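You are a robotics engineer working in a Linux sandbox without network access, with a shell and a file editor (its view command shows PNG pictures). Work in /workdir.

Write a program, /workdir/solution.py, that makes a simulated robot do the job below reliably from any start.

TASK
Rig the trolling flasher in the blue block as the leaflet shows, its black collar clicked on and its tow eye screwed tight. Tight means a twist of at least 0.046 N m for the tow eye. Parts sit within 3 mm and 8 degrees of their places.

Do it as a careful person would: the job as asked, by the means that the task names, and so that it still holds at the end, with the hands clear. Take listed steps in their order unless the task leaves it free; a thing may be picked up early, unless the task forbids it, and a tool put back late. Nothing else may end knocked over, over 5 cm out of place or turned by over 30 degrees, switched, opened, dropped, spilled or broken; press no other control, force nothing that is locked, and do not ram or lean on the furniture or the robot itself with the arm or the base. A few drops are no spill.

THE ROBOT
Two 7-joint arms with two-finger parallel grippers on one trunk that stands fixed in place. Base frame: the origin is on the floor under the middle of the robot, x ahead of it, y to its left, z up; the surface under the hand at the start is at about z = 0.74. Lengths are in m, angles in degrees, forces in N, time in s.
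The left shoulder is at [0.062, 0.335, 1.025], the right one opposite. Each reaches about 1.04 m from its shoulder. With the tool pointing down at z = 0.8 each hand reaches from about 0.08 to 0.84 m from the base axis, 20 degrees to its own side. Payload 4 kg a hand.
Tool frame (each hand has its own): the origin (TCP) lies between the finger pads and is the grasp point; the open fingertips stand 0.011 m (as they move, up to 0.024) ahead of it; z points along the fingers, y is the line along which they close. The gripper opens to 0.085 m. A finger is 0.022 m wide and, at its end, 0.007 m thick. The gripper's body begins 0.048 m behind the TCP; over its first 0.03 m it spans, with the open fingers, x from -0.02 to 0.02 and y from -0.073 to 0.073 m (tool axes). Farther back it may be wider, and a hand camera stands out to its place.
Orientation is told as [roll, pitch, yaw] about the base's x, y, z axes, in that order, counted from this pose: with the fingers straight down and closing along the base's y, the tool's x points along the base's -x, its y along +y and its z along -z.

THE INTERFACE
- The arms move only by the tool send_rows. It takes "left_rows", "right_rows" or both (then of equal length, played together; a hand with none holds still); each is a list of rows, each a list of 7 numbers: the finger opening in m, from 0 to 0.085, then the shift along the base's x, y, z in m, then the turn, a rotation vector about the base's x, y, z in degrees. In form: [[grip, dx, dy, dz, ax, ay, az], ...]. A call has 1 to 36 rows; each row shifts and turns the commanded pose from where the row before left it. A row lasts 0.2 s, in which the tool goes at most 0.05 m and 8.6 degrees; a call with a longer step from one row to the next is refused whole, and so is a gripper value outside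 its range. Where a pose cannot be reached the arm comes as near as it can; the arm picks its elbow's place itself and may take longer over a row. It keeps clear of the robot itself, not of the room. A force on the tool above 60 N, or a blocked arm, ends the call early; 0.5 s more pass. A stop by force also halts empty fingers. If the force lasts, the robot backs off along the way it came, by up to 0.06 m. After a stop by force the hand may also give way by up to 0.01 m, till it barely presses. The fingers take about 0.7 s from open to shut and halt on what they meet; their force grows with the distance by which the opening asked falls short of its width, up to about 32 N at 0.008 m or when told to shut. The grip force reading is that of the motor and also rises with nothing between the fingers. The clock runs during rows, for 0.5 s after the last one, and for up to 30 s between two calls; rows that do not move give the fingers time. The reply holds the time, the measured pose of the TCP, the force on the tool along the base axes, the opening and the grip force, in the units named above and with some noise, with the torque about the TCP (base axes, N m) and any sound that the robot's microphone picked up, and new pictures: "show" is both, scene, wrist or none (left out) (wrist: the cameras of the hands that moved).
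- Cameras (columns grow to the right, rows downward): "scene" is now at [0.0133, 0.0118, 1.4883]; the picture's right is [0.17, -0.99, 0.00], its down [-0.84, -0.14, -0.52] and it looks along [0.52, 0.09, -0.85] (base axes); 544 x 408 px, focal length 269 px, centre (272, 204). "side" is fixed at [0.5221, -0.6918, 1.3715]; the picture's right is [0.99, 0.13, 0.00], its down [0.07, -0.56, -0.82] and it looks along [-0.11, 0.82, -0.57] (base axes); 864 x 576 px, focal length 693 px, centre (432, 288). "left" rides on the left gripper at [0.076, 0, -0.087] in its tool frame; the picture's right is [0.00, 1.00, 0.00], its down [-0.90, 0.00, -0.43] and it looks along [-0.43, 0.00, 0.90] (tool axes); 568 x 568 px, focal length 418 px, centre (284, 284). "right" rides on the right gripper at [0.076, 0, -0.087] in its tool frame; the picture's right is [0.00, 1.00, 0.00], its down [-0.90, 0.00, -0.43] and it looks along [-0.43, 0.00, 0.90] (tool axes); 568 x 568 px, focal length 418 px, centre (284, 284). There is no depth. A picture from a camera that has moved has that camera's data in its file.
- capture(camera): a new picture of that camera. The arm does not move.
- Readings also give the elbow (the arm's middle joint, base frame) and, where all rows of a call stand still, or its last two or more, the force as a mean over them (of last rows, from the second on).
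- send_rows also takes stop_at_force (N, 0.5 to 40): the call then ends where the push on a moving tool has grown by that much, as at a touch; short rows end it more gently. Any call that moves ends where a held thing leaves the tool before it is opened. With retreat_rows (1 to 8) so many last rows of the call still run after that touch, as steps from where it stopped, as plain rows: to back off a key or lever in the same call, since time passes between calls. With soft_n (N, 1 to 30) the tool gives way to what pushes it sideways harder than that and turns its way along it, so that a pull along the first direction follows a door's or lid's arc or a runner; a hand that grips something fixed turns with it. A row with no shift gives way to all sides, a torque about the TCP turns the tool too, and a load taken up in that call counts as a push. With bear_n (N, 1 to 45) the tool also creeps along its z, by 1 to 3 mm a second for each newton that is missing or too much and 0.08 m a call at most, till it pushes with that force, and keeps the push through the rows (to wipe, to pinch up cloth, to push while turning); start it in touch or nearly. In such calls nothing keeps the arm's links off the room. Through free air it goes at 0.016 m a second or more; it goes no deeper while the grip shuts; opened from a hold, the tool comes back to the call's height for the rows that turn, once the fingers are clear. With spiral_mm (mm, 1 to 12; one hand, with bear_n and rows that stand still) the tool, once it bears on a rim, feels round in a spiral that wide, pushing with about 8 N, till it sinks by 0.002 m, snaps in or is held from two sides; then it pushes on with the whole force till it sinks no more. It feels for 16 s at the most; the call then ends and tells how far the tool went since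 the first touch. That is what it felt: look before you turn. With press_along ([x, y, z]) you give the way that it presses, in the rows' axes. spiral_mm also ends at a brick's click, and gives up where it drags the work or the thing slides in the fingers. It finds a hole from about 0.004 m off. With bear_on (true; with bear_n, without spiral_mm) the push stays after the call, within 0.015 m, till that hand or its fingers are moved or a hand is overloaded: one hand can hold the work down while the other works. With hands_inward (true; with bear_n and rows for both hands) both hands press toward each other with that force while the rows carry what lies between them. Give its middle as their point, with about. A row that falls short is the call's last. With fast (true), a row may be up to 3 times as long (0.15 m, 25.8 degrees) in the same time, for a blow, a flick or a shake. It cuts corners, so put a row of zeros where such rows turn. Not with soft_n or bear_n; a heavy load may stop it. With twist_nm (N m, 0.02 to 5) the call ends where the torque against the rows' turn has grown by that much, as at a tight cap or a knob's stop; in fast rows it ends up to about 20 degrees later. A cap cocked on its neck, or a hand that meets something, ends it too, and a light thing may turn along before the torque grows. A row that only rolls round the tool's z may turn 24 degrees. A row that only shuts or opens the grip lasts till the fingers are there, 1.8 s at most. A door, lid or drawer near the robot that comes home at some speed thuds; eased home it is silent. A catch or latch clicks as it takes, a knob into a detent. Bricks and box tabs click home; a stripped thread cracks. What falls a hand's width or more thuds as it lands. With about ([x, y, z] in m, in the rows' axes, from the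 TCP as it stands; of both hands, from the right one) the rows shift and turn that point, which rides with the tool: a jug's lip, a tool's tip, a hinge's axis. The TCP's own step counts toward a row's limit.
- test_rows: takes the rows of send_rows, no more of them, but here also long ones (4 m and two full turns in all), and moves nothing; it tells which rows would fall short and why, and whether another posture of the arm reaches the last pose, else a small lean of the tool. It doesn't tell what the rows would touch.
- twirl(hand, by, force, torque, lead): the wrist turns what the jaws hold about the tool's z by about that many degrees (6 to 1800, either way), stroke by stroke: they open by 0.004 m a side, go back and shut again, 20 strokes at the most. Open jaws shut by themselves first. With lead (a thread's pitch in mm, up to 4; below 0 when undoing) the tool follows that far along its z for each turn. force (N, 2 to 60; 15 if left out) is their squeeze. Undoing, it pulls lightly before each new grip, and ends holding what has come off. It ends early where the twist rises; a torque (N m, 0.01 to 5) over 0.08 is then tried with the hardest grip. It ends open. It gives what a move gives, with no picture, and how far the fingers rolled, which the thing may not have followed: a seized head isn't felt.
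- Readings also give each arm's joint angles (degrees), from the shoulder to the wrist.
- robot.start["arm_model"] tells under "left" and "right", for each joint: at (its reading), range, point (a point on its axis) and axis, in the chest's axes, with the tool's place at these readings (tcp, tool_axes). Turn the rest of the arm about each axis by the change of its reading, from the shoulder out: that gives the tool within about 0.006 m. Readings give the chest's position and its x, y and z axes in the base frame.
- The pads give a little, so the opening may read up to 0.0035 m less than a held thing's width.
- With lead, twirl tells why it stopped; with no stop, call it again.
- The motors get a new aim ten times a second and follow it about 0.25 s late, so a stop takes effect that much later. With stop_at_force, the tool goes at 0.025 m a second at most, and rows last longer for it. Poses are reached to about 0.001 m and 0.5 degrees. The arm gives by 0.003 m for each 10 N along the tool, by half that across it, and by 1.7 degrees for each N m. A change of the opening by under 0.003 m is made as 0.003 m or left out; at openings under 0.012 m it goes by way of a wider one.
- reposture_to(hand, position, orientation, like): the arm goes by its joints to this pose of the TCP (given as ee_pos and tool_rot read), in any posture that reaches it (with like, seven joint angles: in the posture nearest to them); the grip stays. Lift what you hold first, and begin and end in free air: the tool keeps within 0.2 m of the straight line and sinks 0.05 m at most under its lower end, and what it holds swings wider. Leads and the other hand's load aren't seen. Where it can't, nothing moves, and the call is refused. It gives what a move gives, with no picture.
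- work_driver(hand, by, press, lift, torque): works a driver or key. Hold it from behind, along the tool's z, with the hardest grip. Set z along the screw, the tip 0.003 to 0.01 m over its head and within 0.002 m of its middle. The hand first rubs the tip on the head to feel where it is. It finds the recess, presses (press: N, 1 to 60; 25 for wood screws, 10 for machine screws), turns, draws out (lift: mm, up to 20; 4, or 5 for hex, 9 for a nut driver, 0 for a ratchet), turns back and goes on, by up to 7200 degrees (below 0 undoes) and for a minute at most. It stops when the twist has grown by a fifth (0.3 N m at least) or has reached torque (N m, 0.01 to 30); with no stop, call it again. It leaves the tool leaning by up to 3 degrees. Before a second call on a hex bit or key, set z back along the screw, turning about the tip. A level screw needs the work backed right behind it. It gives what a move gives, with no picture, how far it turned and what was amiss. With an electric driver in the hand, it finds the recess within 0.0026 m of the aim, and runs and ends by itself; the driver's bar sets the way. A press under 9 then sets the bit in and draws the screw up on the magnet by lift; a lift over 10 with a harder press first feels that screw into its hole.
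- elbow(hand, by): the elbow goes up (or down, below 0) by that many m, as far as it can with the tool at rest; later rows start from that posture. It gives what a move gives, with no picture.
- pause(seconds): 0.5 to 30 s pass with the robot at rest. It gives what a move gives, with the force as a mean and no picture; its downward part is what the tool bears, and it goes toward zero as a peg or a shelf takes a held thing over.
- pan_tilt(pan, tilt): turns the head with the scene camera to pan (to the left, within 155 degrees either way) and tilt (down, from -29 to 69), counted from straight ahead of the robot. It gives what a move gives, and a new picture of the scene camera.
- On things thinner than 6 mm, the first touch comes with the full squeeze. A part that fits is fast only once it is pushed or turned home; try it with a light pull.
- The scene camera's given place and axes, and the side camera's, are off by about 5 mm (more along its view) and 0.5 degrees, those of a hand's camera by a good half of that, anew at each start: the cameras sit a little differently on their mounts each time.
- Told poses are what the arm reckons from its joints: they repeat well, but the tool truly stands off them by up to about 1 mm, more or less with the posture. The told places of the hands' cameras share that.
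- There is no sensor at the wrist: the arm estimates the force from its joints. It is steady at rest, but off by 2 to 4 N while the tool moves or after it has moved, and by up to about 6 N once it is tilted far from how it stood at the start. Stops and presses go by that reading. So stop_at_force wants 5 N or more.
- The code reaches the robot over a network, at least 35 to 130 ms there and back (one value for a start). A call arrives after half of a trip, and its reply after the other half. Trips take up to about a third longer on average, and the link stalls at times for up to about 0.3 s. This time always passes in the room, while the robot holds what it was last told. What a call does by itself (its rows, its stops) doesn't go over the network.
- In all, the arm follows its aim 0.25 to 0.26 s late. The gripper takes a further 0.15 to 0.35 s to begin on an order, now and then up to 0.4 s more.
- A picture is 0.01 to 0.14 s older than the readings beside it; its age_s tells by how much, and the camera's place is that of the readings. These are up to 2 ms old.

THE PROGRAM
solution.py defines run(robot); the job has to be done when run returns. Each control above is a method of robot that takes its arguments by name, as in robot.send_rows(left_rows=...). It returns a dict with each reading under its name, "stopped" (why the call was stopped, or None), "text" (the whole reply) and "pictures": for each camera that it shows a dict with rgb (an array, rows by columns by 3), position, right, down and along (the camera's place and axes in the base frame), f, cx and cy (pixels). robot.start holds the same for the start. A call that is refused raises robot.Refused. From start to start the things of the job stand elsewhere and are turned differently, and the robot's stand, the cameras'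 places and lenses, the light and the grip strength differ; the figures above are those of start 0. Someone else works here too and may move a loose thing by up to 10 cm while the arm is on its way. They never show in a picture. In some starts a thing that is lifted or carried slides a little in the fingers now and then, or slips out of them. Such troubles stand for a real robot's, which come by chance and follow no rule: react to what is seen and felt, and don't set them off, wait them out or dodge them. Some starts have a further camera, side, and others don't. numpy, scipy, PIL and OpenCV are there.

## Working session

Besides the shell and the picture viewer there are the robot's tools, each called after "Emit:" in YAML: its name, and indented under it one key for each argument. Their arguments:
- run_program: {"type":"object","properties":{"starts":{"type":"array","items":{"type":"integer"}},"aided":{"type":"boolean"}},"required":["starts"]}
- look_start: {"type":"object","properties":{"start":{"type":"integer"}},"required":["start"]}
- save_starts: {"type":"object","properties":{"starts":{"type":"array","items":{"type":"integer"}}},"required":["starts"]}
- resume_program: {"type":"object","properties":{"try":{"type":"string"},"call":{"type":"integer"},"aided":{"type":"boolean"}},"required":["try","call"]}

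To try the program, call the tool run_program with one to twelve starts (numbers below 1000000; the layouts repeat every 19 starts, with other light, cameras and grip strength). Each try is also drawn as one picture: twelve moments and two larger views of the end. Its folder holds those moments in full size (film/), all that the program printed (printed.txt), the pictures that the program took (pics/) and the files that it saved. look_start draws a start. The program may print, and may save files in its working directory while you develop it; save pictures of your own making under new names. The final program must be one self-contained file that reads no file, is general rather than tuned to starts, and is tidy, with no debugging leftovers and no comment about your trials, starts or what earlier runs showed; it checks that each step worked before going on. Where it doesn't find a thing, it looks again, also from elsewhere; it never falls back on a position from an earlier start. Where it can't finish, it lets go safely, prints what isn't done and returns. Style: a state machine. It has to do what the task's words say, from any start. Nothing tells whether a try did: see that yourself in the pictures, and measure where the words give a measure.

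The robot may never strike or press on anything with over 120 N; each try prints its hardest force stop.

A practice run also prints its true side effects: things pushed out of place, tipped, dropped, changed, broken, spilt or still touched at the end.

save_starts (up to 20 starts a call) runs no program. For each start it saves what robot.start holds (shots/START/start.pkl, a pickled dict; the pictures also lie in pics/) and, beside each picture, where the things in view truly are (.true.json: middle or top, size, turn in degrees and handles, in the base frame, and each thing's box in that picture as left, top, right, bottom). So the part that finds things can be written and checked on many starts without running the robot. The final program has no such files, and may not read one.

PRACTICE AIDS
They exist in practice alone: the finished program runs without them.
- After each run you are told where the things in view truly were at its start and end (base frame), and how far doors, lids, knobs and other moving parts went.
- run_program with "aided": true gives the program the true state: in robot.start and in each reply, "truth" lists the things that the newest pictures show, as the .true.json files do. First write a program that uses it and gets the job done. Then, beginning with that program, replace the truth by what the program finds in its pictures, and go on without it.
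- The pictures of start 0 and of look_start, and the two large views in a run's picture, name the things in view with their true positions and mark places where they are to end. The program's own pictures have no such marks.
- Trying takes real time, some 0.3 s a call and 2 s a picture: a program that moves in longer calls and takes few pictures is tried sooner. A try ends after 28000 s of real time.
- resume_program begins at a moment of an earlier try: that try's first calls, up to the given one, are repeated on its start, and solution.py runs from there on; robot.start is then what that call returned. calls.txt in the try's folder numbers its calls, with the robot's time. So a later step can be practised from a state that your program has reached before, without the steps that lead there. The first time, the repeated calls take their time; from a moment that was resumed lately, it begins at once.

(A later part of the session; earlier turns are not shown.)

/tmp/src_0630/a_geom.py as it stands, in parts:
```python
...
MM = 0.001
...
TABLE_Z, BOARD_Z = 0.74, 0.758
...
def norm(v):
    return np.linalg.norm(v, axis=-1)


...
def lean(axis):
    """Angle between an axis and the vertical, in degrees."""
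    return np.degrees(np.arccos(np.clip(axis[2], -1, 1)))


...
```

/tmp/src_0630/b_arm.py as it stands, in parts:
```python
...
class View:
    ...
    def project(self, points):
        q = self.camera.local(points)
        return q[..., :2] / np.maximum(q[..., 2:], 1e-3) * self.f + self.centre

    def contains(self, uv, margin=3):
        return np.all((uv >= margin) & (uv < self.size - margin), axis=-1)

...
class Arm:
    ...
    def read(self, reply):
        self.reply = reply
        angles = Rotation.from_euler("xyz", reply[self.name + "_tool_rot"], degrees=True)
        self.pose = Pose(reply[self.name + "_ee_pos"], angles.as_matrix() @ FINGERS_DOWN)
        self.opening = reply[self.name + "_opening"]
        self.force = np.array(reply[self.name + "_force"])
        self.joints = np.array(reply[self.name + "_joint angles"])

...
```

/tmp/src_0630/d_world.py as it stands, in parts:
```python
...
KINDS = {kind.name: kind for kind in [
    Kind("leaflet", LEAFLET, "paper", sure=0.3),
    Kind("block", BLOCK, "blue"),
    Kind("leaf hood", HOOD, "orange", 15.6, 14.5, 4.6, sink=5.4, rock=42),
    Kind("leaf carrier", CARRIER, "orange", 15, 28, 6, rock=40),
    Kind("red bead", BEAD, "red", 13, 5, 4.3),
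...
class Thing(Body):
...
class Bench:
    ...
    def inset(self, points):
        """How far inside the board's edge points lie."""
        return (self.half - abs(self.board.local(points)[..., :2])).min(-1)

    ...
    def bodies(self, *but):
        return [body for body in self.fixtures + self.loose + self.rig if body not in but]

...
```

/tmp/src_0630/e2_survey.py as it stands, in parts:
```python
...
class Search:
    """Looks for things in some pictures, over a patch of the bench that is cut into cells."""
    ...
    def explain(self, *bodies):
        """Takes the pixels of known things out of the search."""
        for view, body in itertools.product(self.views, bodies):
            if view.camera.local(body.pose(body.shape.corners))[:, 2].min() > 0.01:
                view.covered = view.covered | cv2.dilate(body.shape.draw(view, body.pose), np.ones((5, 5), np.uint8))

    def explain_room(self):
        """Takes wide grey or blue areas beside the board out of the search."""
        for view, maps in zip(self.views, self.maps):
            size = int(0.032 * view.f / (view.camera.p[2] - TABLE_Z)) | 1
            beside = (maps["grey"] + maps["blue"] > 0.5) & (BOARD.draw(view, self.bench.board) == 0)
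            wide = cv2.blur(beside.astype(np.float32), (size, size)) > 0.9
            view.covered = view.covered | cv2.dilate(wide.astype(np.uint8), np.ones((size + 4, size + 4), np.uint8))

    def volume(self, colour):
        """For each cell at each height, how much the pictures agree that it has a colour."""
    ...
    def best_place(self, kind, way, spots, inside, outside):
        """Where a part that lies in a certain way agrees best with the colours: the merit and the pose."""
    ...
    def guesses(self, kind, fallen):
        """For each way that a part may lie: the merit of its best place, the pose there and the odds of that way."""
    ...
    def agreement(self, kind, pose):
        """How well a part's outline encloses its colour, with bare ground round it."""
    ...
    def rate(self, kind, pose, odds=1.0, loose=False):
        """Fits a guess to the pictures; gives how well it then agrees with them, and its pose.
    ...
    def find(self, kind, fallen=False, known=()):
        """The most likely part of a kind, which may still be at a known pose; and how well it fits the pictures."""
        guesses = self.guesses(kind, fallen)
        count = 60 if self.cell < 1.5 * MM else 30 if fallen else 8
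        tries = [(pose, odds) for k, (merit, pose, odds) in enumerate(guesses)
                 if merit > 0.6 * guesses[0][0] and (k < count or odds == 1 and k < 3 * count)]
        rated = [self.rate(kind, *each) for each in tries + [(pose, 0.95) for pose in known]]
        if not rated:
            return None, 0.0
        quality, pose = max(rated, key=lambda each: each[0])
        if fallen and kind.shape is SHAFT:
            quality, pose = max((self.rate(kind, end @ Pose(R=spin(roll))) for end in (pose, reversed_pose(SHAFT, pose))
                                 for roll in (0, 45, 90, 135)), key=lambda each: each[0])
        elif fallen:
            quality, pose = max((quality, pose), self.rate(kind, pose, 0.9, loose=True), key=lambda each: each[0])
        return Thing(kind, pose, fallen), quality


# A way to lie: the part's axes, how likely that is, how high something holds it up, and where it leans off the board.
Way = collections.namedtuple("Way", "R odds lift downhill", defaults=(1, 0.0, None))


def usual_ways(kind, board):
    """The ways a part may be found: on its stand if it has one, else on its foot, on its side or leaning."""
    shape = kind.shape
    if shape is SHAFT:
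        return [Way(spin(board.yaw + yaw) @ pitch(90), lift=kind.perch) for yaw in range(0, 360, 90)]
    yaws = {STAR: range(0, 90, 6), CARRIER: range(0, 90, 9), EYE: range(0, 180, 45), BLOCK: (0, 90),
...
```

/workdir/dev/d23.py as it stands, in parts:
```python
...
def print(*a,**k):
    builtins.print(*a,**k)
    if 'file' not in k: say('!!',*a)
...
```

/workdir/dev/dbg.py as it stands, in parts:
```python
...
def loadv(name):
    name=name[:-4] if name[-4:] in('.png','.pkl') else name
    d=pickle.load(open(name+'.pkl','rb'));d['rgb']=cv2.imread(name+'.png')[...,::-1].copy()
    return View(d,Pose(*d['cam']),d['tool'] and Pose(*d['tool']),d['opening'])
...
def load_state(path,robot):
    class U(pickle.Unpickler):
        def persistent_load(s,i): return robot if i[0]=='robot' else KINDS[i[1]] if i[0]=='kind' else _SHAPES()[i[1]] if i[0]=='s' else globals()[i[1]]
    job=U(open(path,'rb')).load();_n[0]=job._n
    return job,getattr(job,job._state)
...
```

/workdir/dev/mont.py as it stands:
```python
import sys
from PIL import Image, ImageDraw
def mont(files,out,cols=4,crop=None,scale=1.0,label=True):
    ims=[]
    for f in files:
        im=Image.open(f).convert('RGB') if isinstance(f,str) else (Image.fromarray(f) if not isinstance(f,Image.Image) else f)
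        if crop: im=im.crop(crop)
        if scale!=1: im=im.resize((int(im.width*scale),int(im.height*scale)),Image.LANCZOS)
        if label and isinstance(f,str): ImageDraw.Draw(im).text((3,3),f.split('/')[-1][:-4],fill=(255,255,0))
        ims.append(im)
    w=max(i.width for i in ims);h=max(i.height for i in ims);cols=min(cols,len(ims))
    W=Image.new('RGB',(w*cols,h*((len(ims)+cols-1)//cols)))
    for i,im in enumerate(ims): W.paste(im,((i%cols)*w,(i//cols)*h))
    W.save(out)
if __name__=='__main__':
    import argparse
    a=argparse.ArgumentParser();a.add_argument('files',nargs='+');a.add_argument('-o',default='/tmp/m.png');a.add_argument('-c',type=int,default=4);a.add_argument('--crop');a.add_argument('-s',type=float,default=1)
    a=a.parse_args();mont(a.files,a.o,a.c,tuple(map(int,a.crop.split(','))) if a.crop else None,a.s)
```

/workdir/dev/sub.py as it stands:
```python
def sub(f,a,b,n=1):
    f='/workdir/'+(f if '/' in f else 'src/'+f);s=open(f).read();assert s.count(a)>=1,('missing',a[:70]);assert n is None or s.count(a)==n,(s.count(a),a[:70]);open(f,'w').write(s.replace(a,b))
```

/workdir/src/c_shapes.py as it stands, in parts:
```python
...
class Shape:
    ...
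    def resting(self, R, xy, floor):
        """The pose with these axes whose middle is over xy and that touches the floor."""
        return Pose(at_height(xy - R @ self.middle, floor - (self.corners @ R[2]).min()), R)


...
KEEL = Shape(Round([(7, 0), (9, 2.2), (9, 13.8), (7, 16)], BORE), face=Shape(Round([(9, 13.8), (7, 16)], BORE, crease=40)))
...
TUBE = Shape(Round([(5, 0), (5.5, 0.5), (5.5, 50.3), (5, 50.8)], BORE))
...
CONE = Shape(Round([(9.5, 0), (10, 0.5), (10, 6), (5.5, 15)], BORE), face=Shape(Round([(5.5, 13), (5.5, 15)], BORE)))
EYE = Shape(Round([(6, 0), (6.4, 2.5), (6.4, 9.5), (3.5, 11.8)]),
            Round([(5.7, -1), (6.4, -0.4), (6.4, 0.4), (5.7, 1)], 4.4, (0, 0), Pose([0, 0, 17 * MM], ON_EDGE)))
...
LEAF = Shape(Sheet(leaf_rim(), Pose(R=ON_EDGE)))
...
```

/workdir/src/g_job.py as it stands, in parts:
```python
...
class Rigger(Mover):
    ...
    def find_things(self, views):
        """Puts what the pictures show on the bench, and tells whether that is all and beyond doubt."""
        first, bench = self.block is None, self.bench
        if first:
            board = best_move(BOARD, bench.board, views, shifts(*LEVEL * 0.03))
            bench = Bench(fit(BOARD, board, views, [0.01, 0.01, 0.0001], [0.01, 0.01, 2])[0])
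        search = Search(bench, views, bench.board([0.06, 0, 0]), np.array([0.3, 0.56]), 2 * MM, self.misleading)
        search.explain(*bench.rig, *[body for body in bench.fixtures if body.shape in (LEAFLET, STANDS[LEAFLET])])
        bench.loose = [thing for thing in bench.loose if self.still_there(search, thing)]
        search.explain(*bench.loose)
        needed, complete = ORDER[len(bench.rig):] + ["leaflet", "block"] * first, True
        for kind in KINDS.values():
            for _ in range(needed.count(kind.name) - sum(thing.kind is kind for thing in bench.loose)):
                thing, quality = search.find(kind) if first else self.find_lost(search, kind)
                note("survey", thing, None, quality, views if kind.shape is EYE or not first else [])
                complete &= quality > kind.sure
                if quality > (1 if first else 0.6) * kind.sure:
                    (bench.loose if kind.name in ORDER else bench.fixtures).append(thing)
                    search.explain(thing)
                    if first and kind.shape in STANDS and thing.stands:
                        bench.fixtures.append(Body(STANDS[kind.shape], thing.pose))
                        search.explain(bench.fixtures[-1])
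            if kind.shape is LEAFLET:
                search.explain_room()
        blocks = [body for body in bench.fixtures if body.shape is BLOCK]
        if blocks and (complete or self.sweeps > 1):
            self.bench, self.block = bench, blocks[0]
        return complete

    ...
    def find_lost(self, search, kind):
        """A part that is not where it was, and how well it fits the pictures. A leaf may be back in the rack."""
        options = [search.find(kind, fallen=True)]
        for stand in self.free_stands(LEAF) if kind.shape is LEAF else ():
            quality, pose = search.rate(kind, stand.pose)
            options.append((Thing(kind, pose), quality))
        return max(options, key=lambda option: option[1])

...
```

View /tmp/m.png

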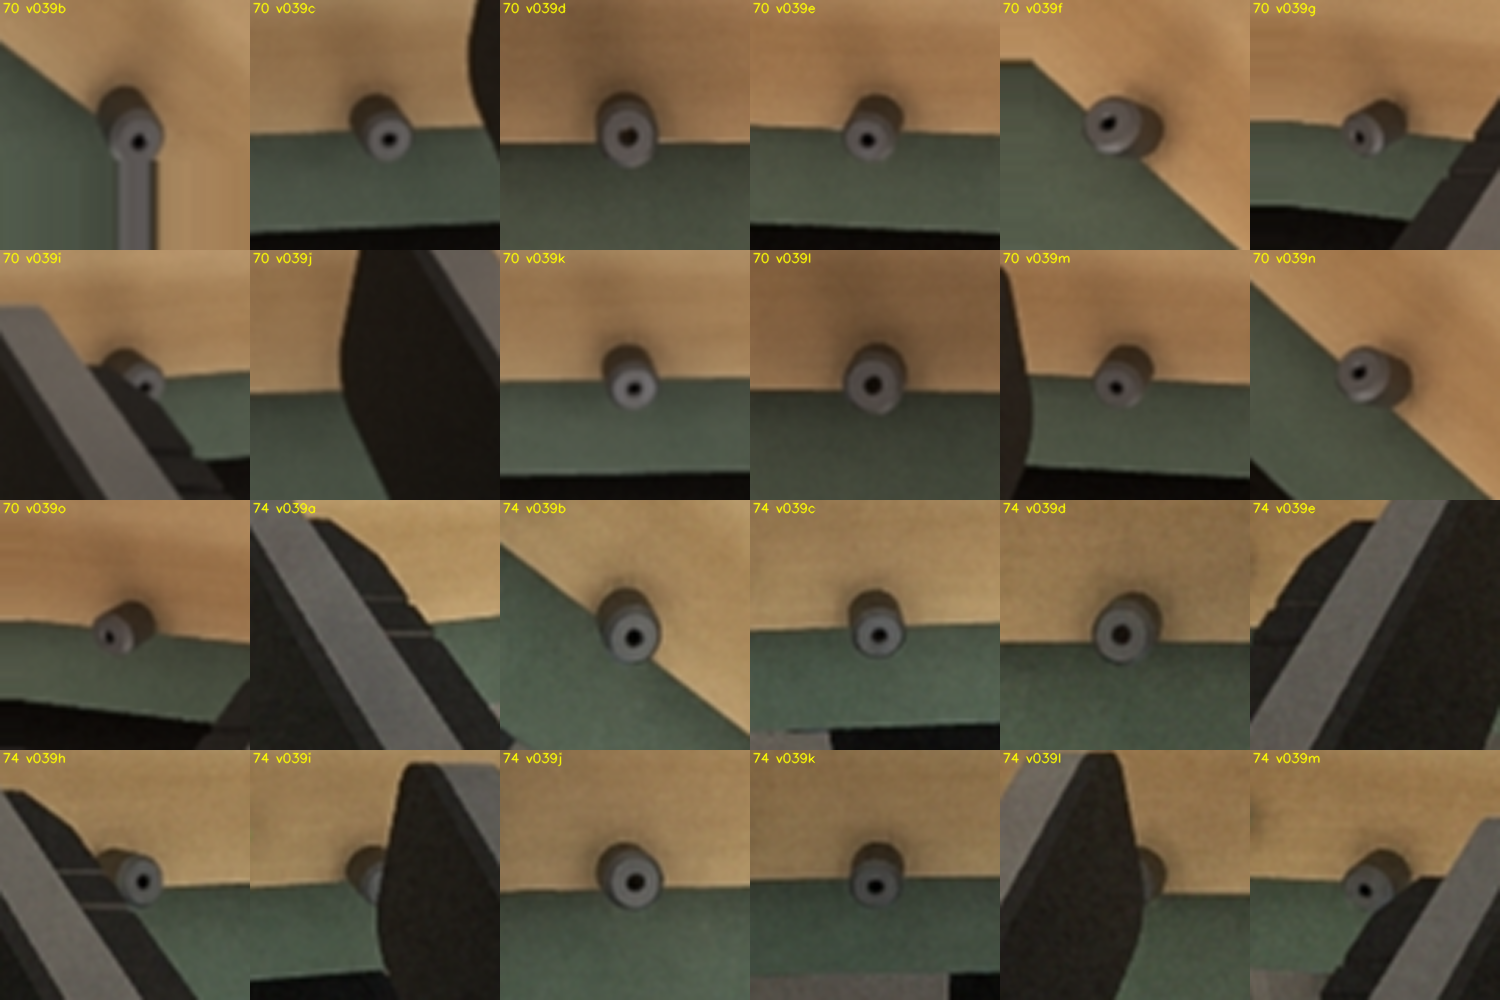

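```bash
cd /workdir; cat > /tmp/k.py <<'E'
exec(open('/workdir/dev/env.py').read())
class R:
    Refused=Exception
for s,p in((70,[0.241,-0.06,0.766]),(74,[0.291,0.105,0.766])):
    V=[loadv(f) for f in sorted(glob.glob('runs/023_start%d/v019?_survey*.png'%s))]
    ck=sorted(glob.glob('runs/023_start%d/ck_*.st'%s))[1]
    job,_=load_state(ck,R());b=job.bench
    print(b.board.p,b.board.yaw,b.inset(np.array(p)))
    se=Search(b,V,b.board([0.06,0,0]),np.array([.3,.56]),2*MM)
    se.explain(*[x for x in b.bodies() if x.shape not in (TUBE,LEAF,EYE,CONE)]);se.explain_room()
    k=KINDS['keel weight'];P=KEEL.resting(np.eye(3),np.array(p),BOARD_Z)
    print('true',se.rate(k,P)[0],se.agreement(k,P))
    g=se.guesses(k,False)
    for m,pose,o in g[:6]: print(round(m,3),pose(KEEL.middle),lean(pose.axis),o,se.rate(k,pose,o)[0])
    ins,out=se.volume('grey'),se.volume('foreign')**2
    print(se.best_place(k,Way(np.eye(3)),se.spots[norm((se.spots-p)[:,:2])<.01],ins,out)[0])
    ims=[]
    for v,m in zip(se.views,se.maps):
        u=v.project(P(KEEL.middle))
        if v.contains(u):
            for a in (v.rgb,(m['grey']*255).astype(np.uint8),(v.covered>0).astype(np.uint8)*255):
                im=cv2.resize(cv2.getRectSubPix(a,(60,60),tuple(map(float,u))),(200,200),interpolation=cv2.INTER_NEAREST)
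                ims.append(im if im.ndim==3 else np.dstack([im]*3))
    mont(ims,'/tmp/m%d.png'%s,9)
E
python3 /tmp/k.py
```

```text
[ 0.3846 -0.0402  0.7579] 0.004393731566880106 0.0064350878446846616
true 0.664900015108698 0.5823899981109595
0.627 [ 0.2419 -0.0602  0.766 ] 0.0 1 0.6625796946661318
0.612 [ 0.2419 -0.0596  0.7669] 89.99999999999999 0.9 0.49840270479179466
0.605 [ 0.2419 -0.0612  0.7669] 89.99999999999999 0.9 0.49205787277673635
0.604 [ 0.2412 -0.0602  0.7669] 89.99999999999999 0.9 0.49968238094015827
0.598 [ 0.2876 -0.2582  0.7669] 89.99999999999999 0.9 0.30438851038964804
0.596 [ 0.2389 -0.0582  0.7669] 89.99999999999999 0.9 0.47889270033386144
0.6265245
[0.4343 0.0098 0.7579] -0.19815363335649172 0.006407010920175815
true 0.6854807847926214 0.608262167326335
0.635 [0.2923 0.1056 0.766 ] 0.0 1 0.6784394219159644
0.658 [0.2923 0.1036 0.7669] 89.99999999999999 0.9 0.503184217973798
0.658 [0.2916 0.1056 0.7669] 89.99999999999999 0.9 0.5092982406638914
0.657 [0.2923 0.1052 0.7669] 89.99999999999999 0.9 0.49325745069497656
0.654 [0.2909 0.1036 0.7669] 89.99999999999999 0.9 0.5040128546084871
0.649 [0.2903 0.1056 0.7669] 89.99999999999999 0.9 0.5088673278192294
0.6353233
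```

```bash
cd /workdir; python3 - <<'E'
import sys
sys.path.insert(0,'/workdir/dev')
from sub import sub
sub('e2_survey.py','''        return Thing(kind, pose, fallen), quality

''','''        return Thing(kind, pose, fallen), quality

    def find_anywhere(self, kind, fallen=False):
        """Like find, but a doubtful match has to hold its own against the best ones elsewhere."""
        options, misleading = [self.find(kind, fallen)], self.misleading
        while len(options) < 3 and 0 < options[-1][1] < kind.sure + 0.15:
            self.misleading = [*self.misleading, options[-1][0].middle]
            options.append(self.find(kind, fallen))
        self.misleading = misleading
        return max(options, key=lambda option: option[1])

''')
sub('g_job.py','search.find(kind) if first','search.find_anywhere(kind) if first')
sub('g_job.py','options = [search.find(kind, fallen=True)]','options = [search.find_anywhere(kind, fallen=True)]')
E
awk '/slipped from/{c++} c>=2' runs/023_start71/log.txt | grep -av kept | cut -c1-190 | head -30; grep -a -B12 "leaf slipped" runs/023_start71/log.txt | cut -c1-190; python3 dev/show.py 23:71,72,75,77 'located_leaf.' -n 99 >/dev/null; ls runs/023_start71 | grep -a "leaf.fit" | tail -30 | tr '\n' ' '
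```

```text
!! Step 13: the leaf slipped from the fingers.
== ck 458 recover 12 leaf t 1155.0
== ck 460 survey 12 leaf t 1157.8
#147 survey leaf [ 0.5189 -0.2267  0.7667] lean 69.4 yaw -89.4  share 0.686 
== ck 476 next_part 12 leaf t 1199.8
== ck 476 approach 12 leaf t 1199.8
#148 located leaf [ 0.5749 -0.226   0.7452] lean 110.1 yaw -88.1 d [ 56.    0.7 -21.6] rot [ -3.8 179.5  -0.5] share 0.749 TRUE err [ 0.8 -0.7  0.5] tilt 110 yaw -89.0
== ck 479 approach 12 leaf t 1218.7
!! Step 13: there is no way to take the leaf.
== ck 479 recover 12 leaf t 1218.7
== ck 481 survey 12 leaf t 1226.5
== ck 499 next_part 12 leaf t 1287.1
== ck 499 approach 12 leaf t 1287.1
#155 located leaf [ 0.5755 -0.2258  0.7472] lean 110.3 yaw -91.8 d [0.5 0.2 2.1] rot [ 9.2  0.4 -3.6] share 0.708 TRUE err [ 1.3 -0.4  2.6] tilt 110 yaw -89.0
== ck 503 approach 12 leaf t 1295.7
!! Step 13: there is no way to take the leaf.
== ck 503 recover 12 leaf t 1295.7
== ck 506 survey 12 leaf t 1304.4
== ck 526 next_part 12 leaf t 1351.5
== ck 526 approach 12 leaf t 1351.5
#162 located leaf [ 0.5754 -0.2252  0.7454] lean 110.7 yaw -88.2 d [-0.1  0.6 -1.9] rot [-7.5  0.1  3.6] share 0.691 TRUE err [ 1.3 -0.2  0.9] tilt 110 yaw -89.0
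== ck 530 approach 12 leaf t 1360.3
!! Step 13: there is no way to take the leaf.
== ck 530 recover 12 leaf t 1360.3
== ck 533 survey 12 leaf t 1368.8
== ck 549 next_part 12 leaf t 1411.6
== ck 549 approach 12 leaf t 1411.6
#169 located leaf [ 0.5758 -0.2252  0.745 ] lean 114.1 yaw -90.4 d [ 0.4 -0.  -0.3] rot [ 4.   3.6 -2. ] share 0.688 TRUE err [ 2.4 -0.1  2.3] tilt 110 yaw -89.0
== ck 553 approach 12 leaf t 1419.0
!! Step 13: there is no way to take the leaf.
#138 rotor leaf carrier [ 0.4272 -0.0907  0.869 ] lean 0.3 yaw -1.8 d [ 1.  -0.6  0.9] rot [-0.1 -0.9 -0.6] share 0.545 TRUE err [ 1.2 -0.7  1. ] tilt 1 yaw -1.0
#139 over leaf [ 0.4269 -0.1123  0.9362] lean 0.5 yaw -92.0  share 0.000 TRUE err [0.7 0.5 1.2] tilt 1 yaw -92.0
    in 0.4 r t 1128.2 [ 0.4279 -0.113   0.9322] [-92  -8] F [0.0, -1.6, 8.5] o 0.0011   
#140 rigged leaf [ 0.429  -0.1128  0.9142] lean 2.1 yaw -93.8 d [ 2.2 -0.2  0.1] rot [ 1.6  1.2 -2. ] share 0.803 TRUE err [ 0.2 -0.   0.2] tilt 2 yaw -91.0
== ck 448 next_part 12 leaf t 1133.2
== ck 448 approach 12 leaf t 1133.2
#141 located leaf [ 0.46   -0.2756  0.8342] lean 0.5 yaw 0.2 d [-1.4 -0.8  0.6] rot [-0.  -0.5  1.3] share 0.703 TRUE err [-0.7 -0.6  0.2] tilt 1 yaw 0.0
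== ck 452 approach 12 leaf t 1143.4
== ck 452 take 12 leaf t 1143.4
    shut r t 1150.6 [ 0.4614 -0.2753  0.8518] [ 0 -7] F [0.4, -2.5, 0.8] o 0.0011 [0.4 0.3 0.3]  
== ck 457 slot_leaf 12 leaf t 1152.4
    [STOP 458] stopped (right hand): the held thing left the tool; the commanded pose is now the measured one [0.0591, 0.3358, 1.4462] [0.2449, -0.299, 1.4019]
!! Step 13: the leaf slipped from the fingers.
v132a_rigged_leaf.fit v133a_located_leaf.fit v133b_located_leaf.fit v135a_over_leaf.fit v136a_rigged_leaf.fit v137a_located_leaf.fit v137b_located_leaf.fit v139a_over_leaf.fit v140a_rigged_leaf.fit v141a_located_leaf.fit v141b_located_leaf.fit v147a_survey_leaf.fit v147b_survey_leaf.fit v147c_survey_leaf.fit v147d_survey_leaf.fit v147e_survey_leaf.fit v147f_survey_leaf.fit v147g_survey_leaf.fit v148a_located_leaf.fit v148b_located_leaf.fit v155a_located_leaf.fit v155b_located_leaf.fit v162a_located_leaf.fit v162b_located_leaf.fit v169a_located_leaf.fit v169b_located_leaf.fit v176a_located_leaf.fit v176b_located_leaf.fit v183a_located_leaf.fit v183b_located_leaf.fit Traceback (most recent call last):
  File "/workdir/dev/show.py", line 19, in <module>
    mont(ims,'/tmp/m.png',a.c)
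    ~~~~^^^^^^^^^^^^^^^^^^^^^^
  File "/workdir/dev/mont.py", line 11, in mont
    w=max(i.width for i in ims);h=max(i.height for i in ims);cols=min(cols,len(ims))
ValueError: max() iterable argument is empty
```

```bash
cd /workdir; for s in 72 77; do echo == $s; awk '/dropped on purpose/{c++} c>=1' runs/023_start$s/log.txt | grep -a -A200 "survey leaf" | grep -av "kept\|== ck.*\(next_part\|approach\|recover\|take\)\|over leaf\|rotor\|rigged\|  in \|shut" | cut -c1-170 | head -24; done; ls runs/023_start7[27] | grep -a "located_leaf.fit" | tail -40 | tr '\n' ' '
```

```text
== 72
#126 survey leaf [ 0.3931 -0.3765  0.7708] lean 89.9 yaw 179.7  share 0.497 
#127 located leaf [ 0.6098 -0.2755  0.8343] lean 0.4 yaw 0.2 d [-0.7 -0.9  0.5] rot [ 0.2 -0.4  1.3] share 0.747 TRUE err [-1.  -0.4  0.3] tilt 1 yaw 0.0
== ck 396 slot_leaf 11 leaf t 932.7
    turned -45 r t 961.3 [ 0.5626 -0.0732  0.9329] [135  -7] F [-4.2, 1.6, 1.5] o 0.001   
#131 located leaf [ 0.3377 -0.3995  0.7486] lean 99.4 yaw -142.1 d [-55.4 -23.  -22.2] rot [ -9.2 -17.2   3.4] share 0.539 TRUE err [-287.2 -226.1  -19.5] tilt 84 yaw 2.0
#132 located leaf [ 0.3317 -0.4496  0.7485] lean 95.0 yaw -18.0 d [ -6.1 -50.1  -0.1] rot [  1.9 -40.5  -5.2] share 0.344 TRUE err [-298.9 -276.1  -21.9] tilt 84 yaw 2.0
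#133 located leaf [ 0.3302 -0.5244  0.7495] lean 107.7 yaw -36.0 d [ -1.5 -74.9   1. ] rot [-13.   -0.6   0.5] share 0.371 TRUE err [-300.1 -349.7  -14.4] tilt 84 yaw 2.0
#134 located leaf [ 0.3352 -0.6155  0.7524] lean 86.2 yaw 71.8 d [  5.  -91.1   2.9] rot [-159.5    4.1  -39.5] share 0.477 TRUE err [-290.9 -382.6  -22.6] tilt 84 yaw 2.
#135 located leaf [ 0.3407 -0.6961  0.7549] lean 90.0 yaw -180.0 d [  5.5 -80.6   2.6] rot [   0.9 -162.2    5.4] share 0.593 TRUE err [-285.3 -463.1  -18.1] tilt 84 yaw 
#136 located leaf [ 0.3358 -0.6938  0.7411] lean 91.9 yaw -7.6 d [ -4.9   2.3 -13.9] rot [  1.1 176.4   2.9] share 0.026 TRUE err [-289.9 -460.8  -30.9] tilt 84 yaw 2.0
!! Step 13: the leaf is not where it was.
== ck 431 survey 12 leaf t 1025.3
#142 survey leaf [ 0.587  -0.1269  0.8228] lean 29.1 yaw -54.5  share 0.485 
#143 located leaf [ 0.6261 -0.0641  0.817 ] lean 30.8 yaw -116.7 d [39.1 62.9 -5.9] rot [-14.9  60.7 -54.9] share 0.675 TRUE err [ 16.6  15.1 -92.8] tilt 3 yaw 46.0
#144 located leaf [ 0.5517 -0.0406  0.8189] lean 34.1 yaw -23.2 d [-74.4  23.5   1.9] rot [-0.5  3.8 93.2] share 0.580 TRUE err [-16.5  17.4 -90. ] tilt 2 yaw 136.0
#145 located leaf [ 0.557  -0.0669  0.7644] lean 152.7 yaw 160.5 d [  5.3 -26.3 -54.5] rot [ 65.7 133.1 -79.8] share 0.521 TRUE err [ -8.5  20.6 -92.9] tilt 2 yaw 136.0
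== ck 462 slide_part 12 leaf t 1112.1
!! Step 13: there is no way to slide the leaf.
== ck 465 survey 12 leaf t 1121.0
#152 located leaf [ 0.5595 -0.0678  0.7681] lean 152.1 yaw 161.7 d [ 2.4 -0.9  3.7] rot [-0.2 -1.6  1.4] share 0.563 TRUE err [ -7.2  19.8 -89.3] tilt 2 yaw 136.0
== ck 488 slide_part 12 leaf t 1161.8
!! Step 13: there is no way to slide the leaf.
== ck 491 survey 12 leaf t 1171.3
#159 located leaf [ 0.5603 -0.0696  0.7705] lean 150.5 yaw 162.3 d [ 0.9 -1.8  2.4] rot [-1.6 -0.4  0.1] share 0.596 TRUE err [ -6.5  18.7 -87.4] tilt 2 yaw 136.0
== 77
#093 survey leaf [ 0.5209 -0.2367  0.7619] lean 90.0 yaw -100.2  share 0.842 
#094 located leaf [ 0.5596 -0.266   0.8341] lean 0.8 yaw 0.3 d [-0.1 -2.   0.4] rot [ 0.1 -0.8  1.6] share 0.716 TRUE err [-1.  -1.   0.1] tilt 1 yaw 0.0
== ck 299 slot_leaf 9 leaf t 737.0
#098 located leaf [ 0.5607 -0.2194  0.8353] lean 1.5 yaw 1.9 d [-0.   1.3  1.1] rot [-1.2 -0.9  2.8] share 0.667 TRUE err [ 1.2 -1.   1.3] tilt 2 yaw 0.0
== ck 319 slot_leaf 10 leaf t 781.0
    turned -30 r t 811.1 [0.5088 0.0218 0.9336] [150  -7] F [0.4, 0.7, 1.2] o 0.0013   
#102 located leaf [ 0.5606 -0.1761  0.8345] lean 0.9 yaw 1.4 d [-0.1 -0.5  0.4] rot [ 0.5 -0.8  3.3] share 0.636 TRUE err [-0.  -0.9  0.5] tilt 1 yaw 0.0
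== ck 344 slot_leaf 11 leaf t 835.9
    turned 60 r t 854.1 [0.5462 0.0222 0.9308] [30 -8] F [2.3, 0.0, 4.5] o 0.0013   
#106 located leaf [ 0.5813 -0.2443  0.765 ] lean 90.2 yaw -97.5 d [60.4 -7.7  3.1] rot [ -27.6 -177.6    3.4] share 0.725 TRUE err [0.5 0.6 2.1] tilt 89 yaw -97.0
== ck 361 slide_part 12 leaf t 869.1
!! Step 13: there is no way to slide the leaf.
== ck 364 survey 12 leaf t 902.3
#113 located leaf [ 0.5812 -0.2445  0.7651] lean 90.2 yaw -97.6 d [-0.  -0.2  0.1] rot [ 0.  0. -0.] share 0.746 TRUE err [0.5 0.4 2.3] tilt 89 yaw -97.0
== ck 387 slide_part 12 leaf t 940.7
!! Step 13: there is no way to slide the leaf.
== ck 390 survey 12 leaf t 973.9
#120 located leaf [ 0.5813 -0.2444  0.7653] lean 90.2 yaw -97.5 d [0.1 0.1 0.2] rot [0.  0.  0.1] share 0.757 TRUE err [0.6 0.5 2.4] tilt 89 yaw -97.0
== ck 409 slide_part 12 leaf t 1010.1
!! Step 13: there is no way to slide the leaf.
== ck 412 survey 12 leaf t 1043.0
#127 located leaf [ 0.5805 -0.2448  0.764 ] lean 90.2 yaw -97.9 d [-0.8 -0.4 -1.3] rot [ 0.   0.  -0.4] share 0.787 TRUE err [-0.2  0.3  1.1] tilt 89 yaw -97.0
== ck 433 slide_part 12 leaf t 1080.0
!! Step 13: there is no way to slide the leaf.
v136a_located_leaf.fit v136b_located_leaf.fit v143a_located_leaf.fit v143b_located_leaf.fit v144a_located_leaf.fit v144b_located_leaf.fit v145a_located_leaf.fit v145b_located_leaf.fit v152a_located_leaf.fit v152b_located_leaf.fit v159a_located_leaf.fit v159b_located_leaf.fit v166a_located_leaf.fit v166b_located_leaf.fit v173a_located_leaf.fit v173b_located_leaf.fit v180a_located_leaf.fit v180b_located_leaf.fit v084a_located_leaf.fit v084b_located_leaf.fit v094a_located_leaf.fit v094b_located_leaf.fit v098a_located_leaf.fit v098b_located_leaf.fit v102a_located_leaf.fit v102b_located_leaf.fit v106a_located_leaf.fit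 v106b_located_leaf.fit v113a_located_leaf.fit v113b_located_leaf.fit v120a_located_leaf.fit v120b_located_leaf.fit v127a_located_leaf.fit v127b_located_leaf.fit v134a_located_leaf.fit v134b_located_leaf.fit v141a_located_leaf.fit v141b_located_leaf.fit v148a_located_leaf.fit v148b_located_leaf.fit 
```

```bash
cd /workdir; python3 dev/mont.py runs/023_start71/v148a_located_leaf.png runs/023_start77/v106a_located_leaf.png runs/023_start72/v126c_survey_leaf.png runs/023_start72/v131a_located_leaf.png runs/023_start72/v143a_located_leaf.png runs/023_start72/v145a_located_leaf.png; cat dev/mont.py; ls runs/023_start72/v126* | tr '\n' ' '
```

```text
import sys
from PIL import Image, ImageDraw
def mont(files,out,cols=4,crop=None,scale=1.0,label=True):
    ims=[]
    for f in files:
        im=Image.open(f).convert('RGB') if isinstance(f,str) else (Image.fromarray(f) if not isinstance(f,Image.Image) else f)
        if crop: im=im.crop(crop)
        if scale!=1: im=im.resize((int(im.width*scale),int(im.height*scale)),Image.LANCZOS)
        if label and isinstance(f,str): ImageDraw.Draw(im).text((3,3),f.split('/')[-1][:-4],fill=(255,255,0))
        ims.append(im)
    w=max(i.width for i in ims);h=max(i.height for i in ims);cols=min(cols,len(ims))
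    W=Image.new('RGB',(w*cols,h*((len(ims)+cols-1)//cols)))
    for i,im in enumerate(ims): W.paste(im,((i%cols)*w,(i//cols)*h))
    W.save(out)
if __name__=='__main__':
    import argparse
    a=argparse.ArgumentParser();a.add_argument('files',nargs='+');a.add_argument('-o',default='/tmp/m.png');a.add_argument('-c',type=int,default=4);a.add_argument('--crop');a.add_argument('-s',type=float,default=1)
    a=a.parse_args();mont(a.files,a.o,a.c,tuple(map(int,a.crop.split(','))) if a.crop else None,a.s)
runs/023_start72/v126a_survey_leaf.fit runs/023_start72/v126a_survey_leaf.pkl runs/023_start72/v126a_survey_leaf.png runs/023_start72/v126b_survey_leaf.fit runs/023_start72/v126b_survey_leaf.pkl runs/023_start72/v126b_survey_leaf.png runs/023_start72/v126c_survey_leaf.fit runs/023_start72/v126c_survey_leaf.pkl runs/023_start72/v126c_survey_leaf.png runs/023_start72/v126d_survey_leaf.fit runs/023_start72/v126d_survey_leaf.pkl runs/023_start72/v126d_survey_leaf.png runs/023_start72/v126e_survey_leaf.fit runs/023_start72/v126e_survey_leaf.pkl runs/023_start72/v126e_survey_leaf.png runs/023_start72/v126f_survey_leaf.fit runs/023_start72/v126f_survey_leaf.pkl runs/023_start72/v126f_survey_leaf.png runs/023_start72/v126g_survey_leaf.fit runs/023_start72/v126g_survey_leaf.pkl runs/023_start72/v126g_survey_leaf.png runs/023_start72/v126h_survey_leaf.fit runs/023_start72/v126h_survey_leaf.pkl runs/023_start72/v126h_survey_leaf.png runs/023_start72/v126i_survey_leaf.fit runs/023_start72/v126i_survey_leaf.pkl runs/023_start72/v126i_survey_leaf.png 
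```

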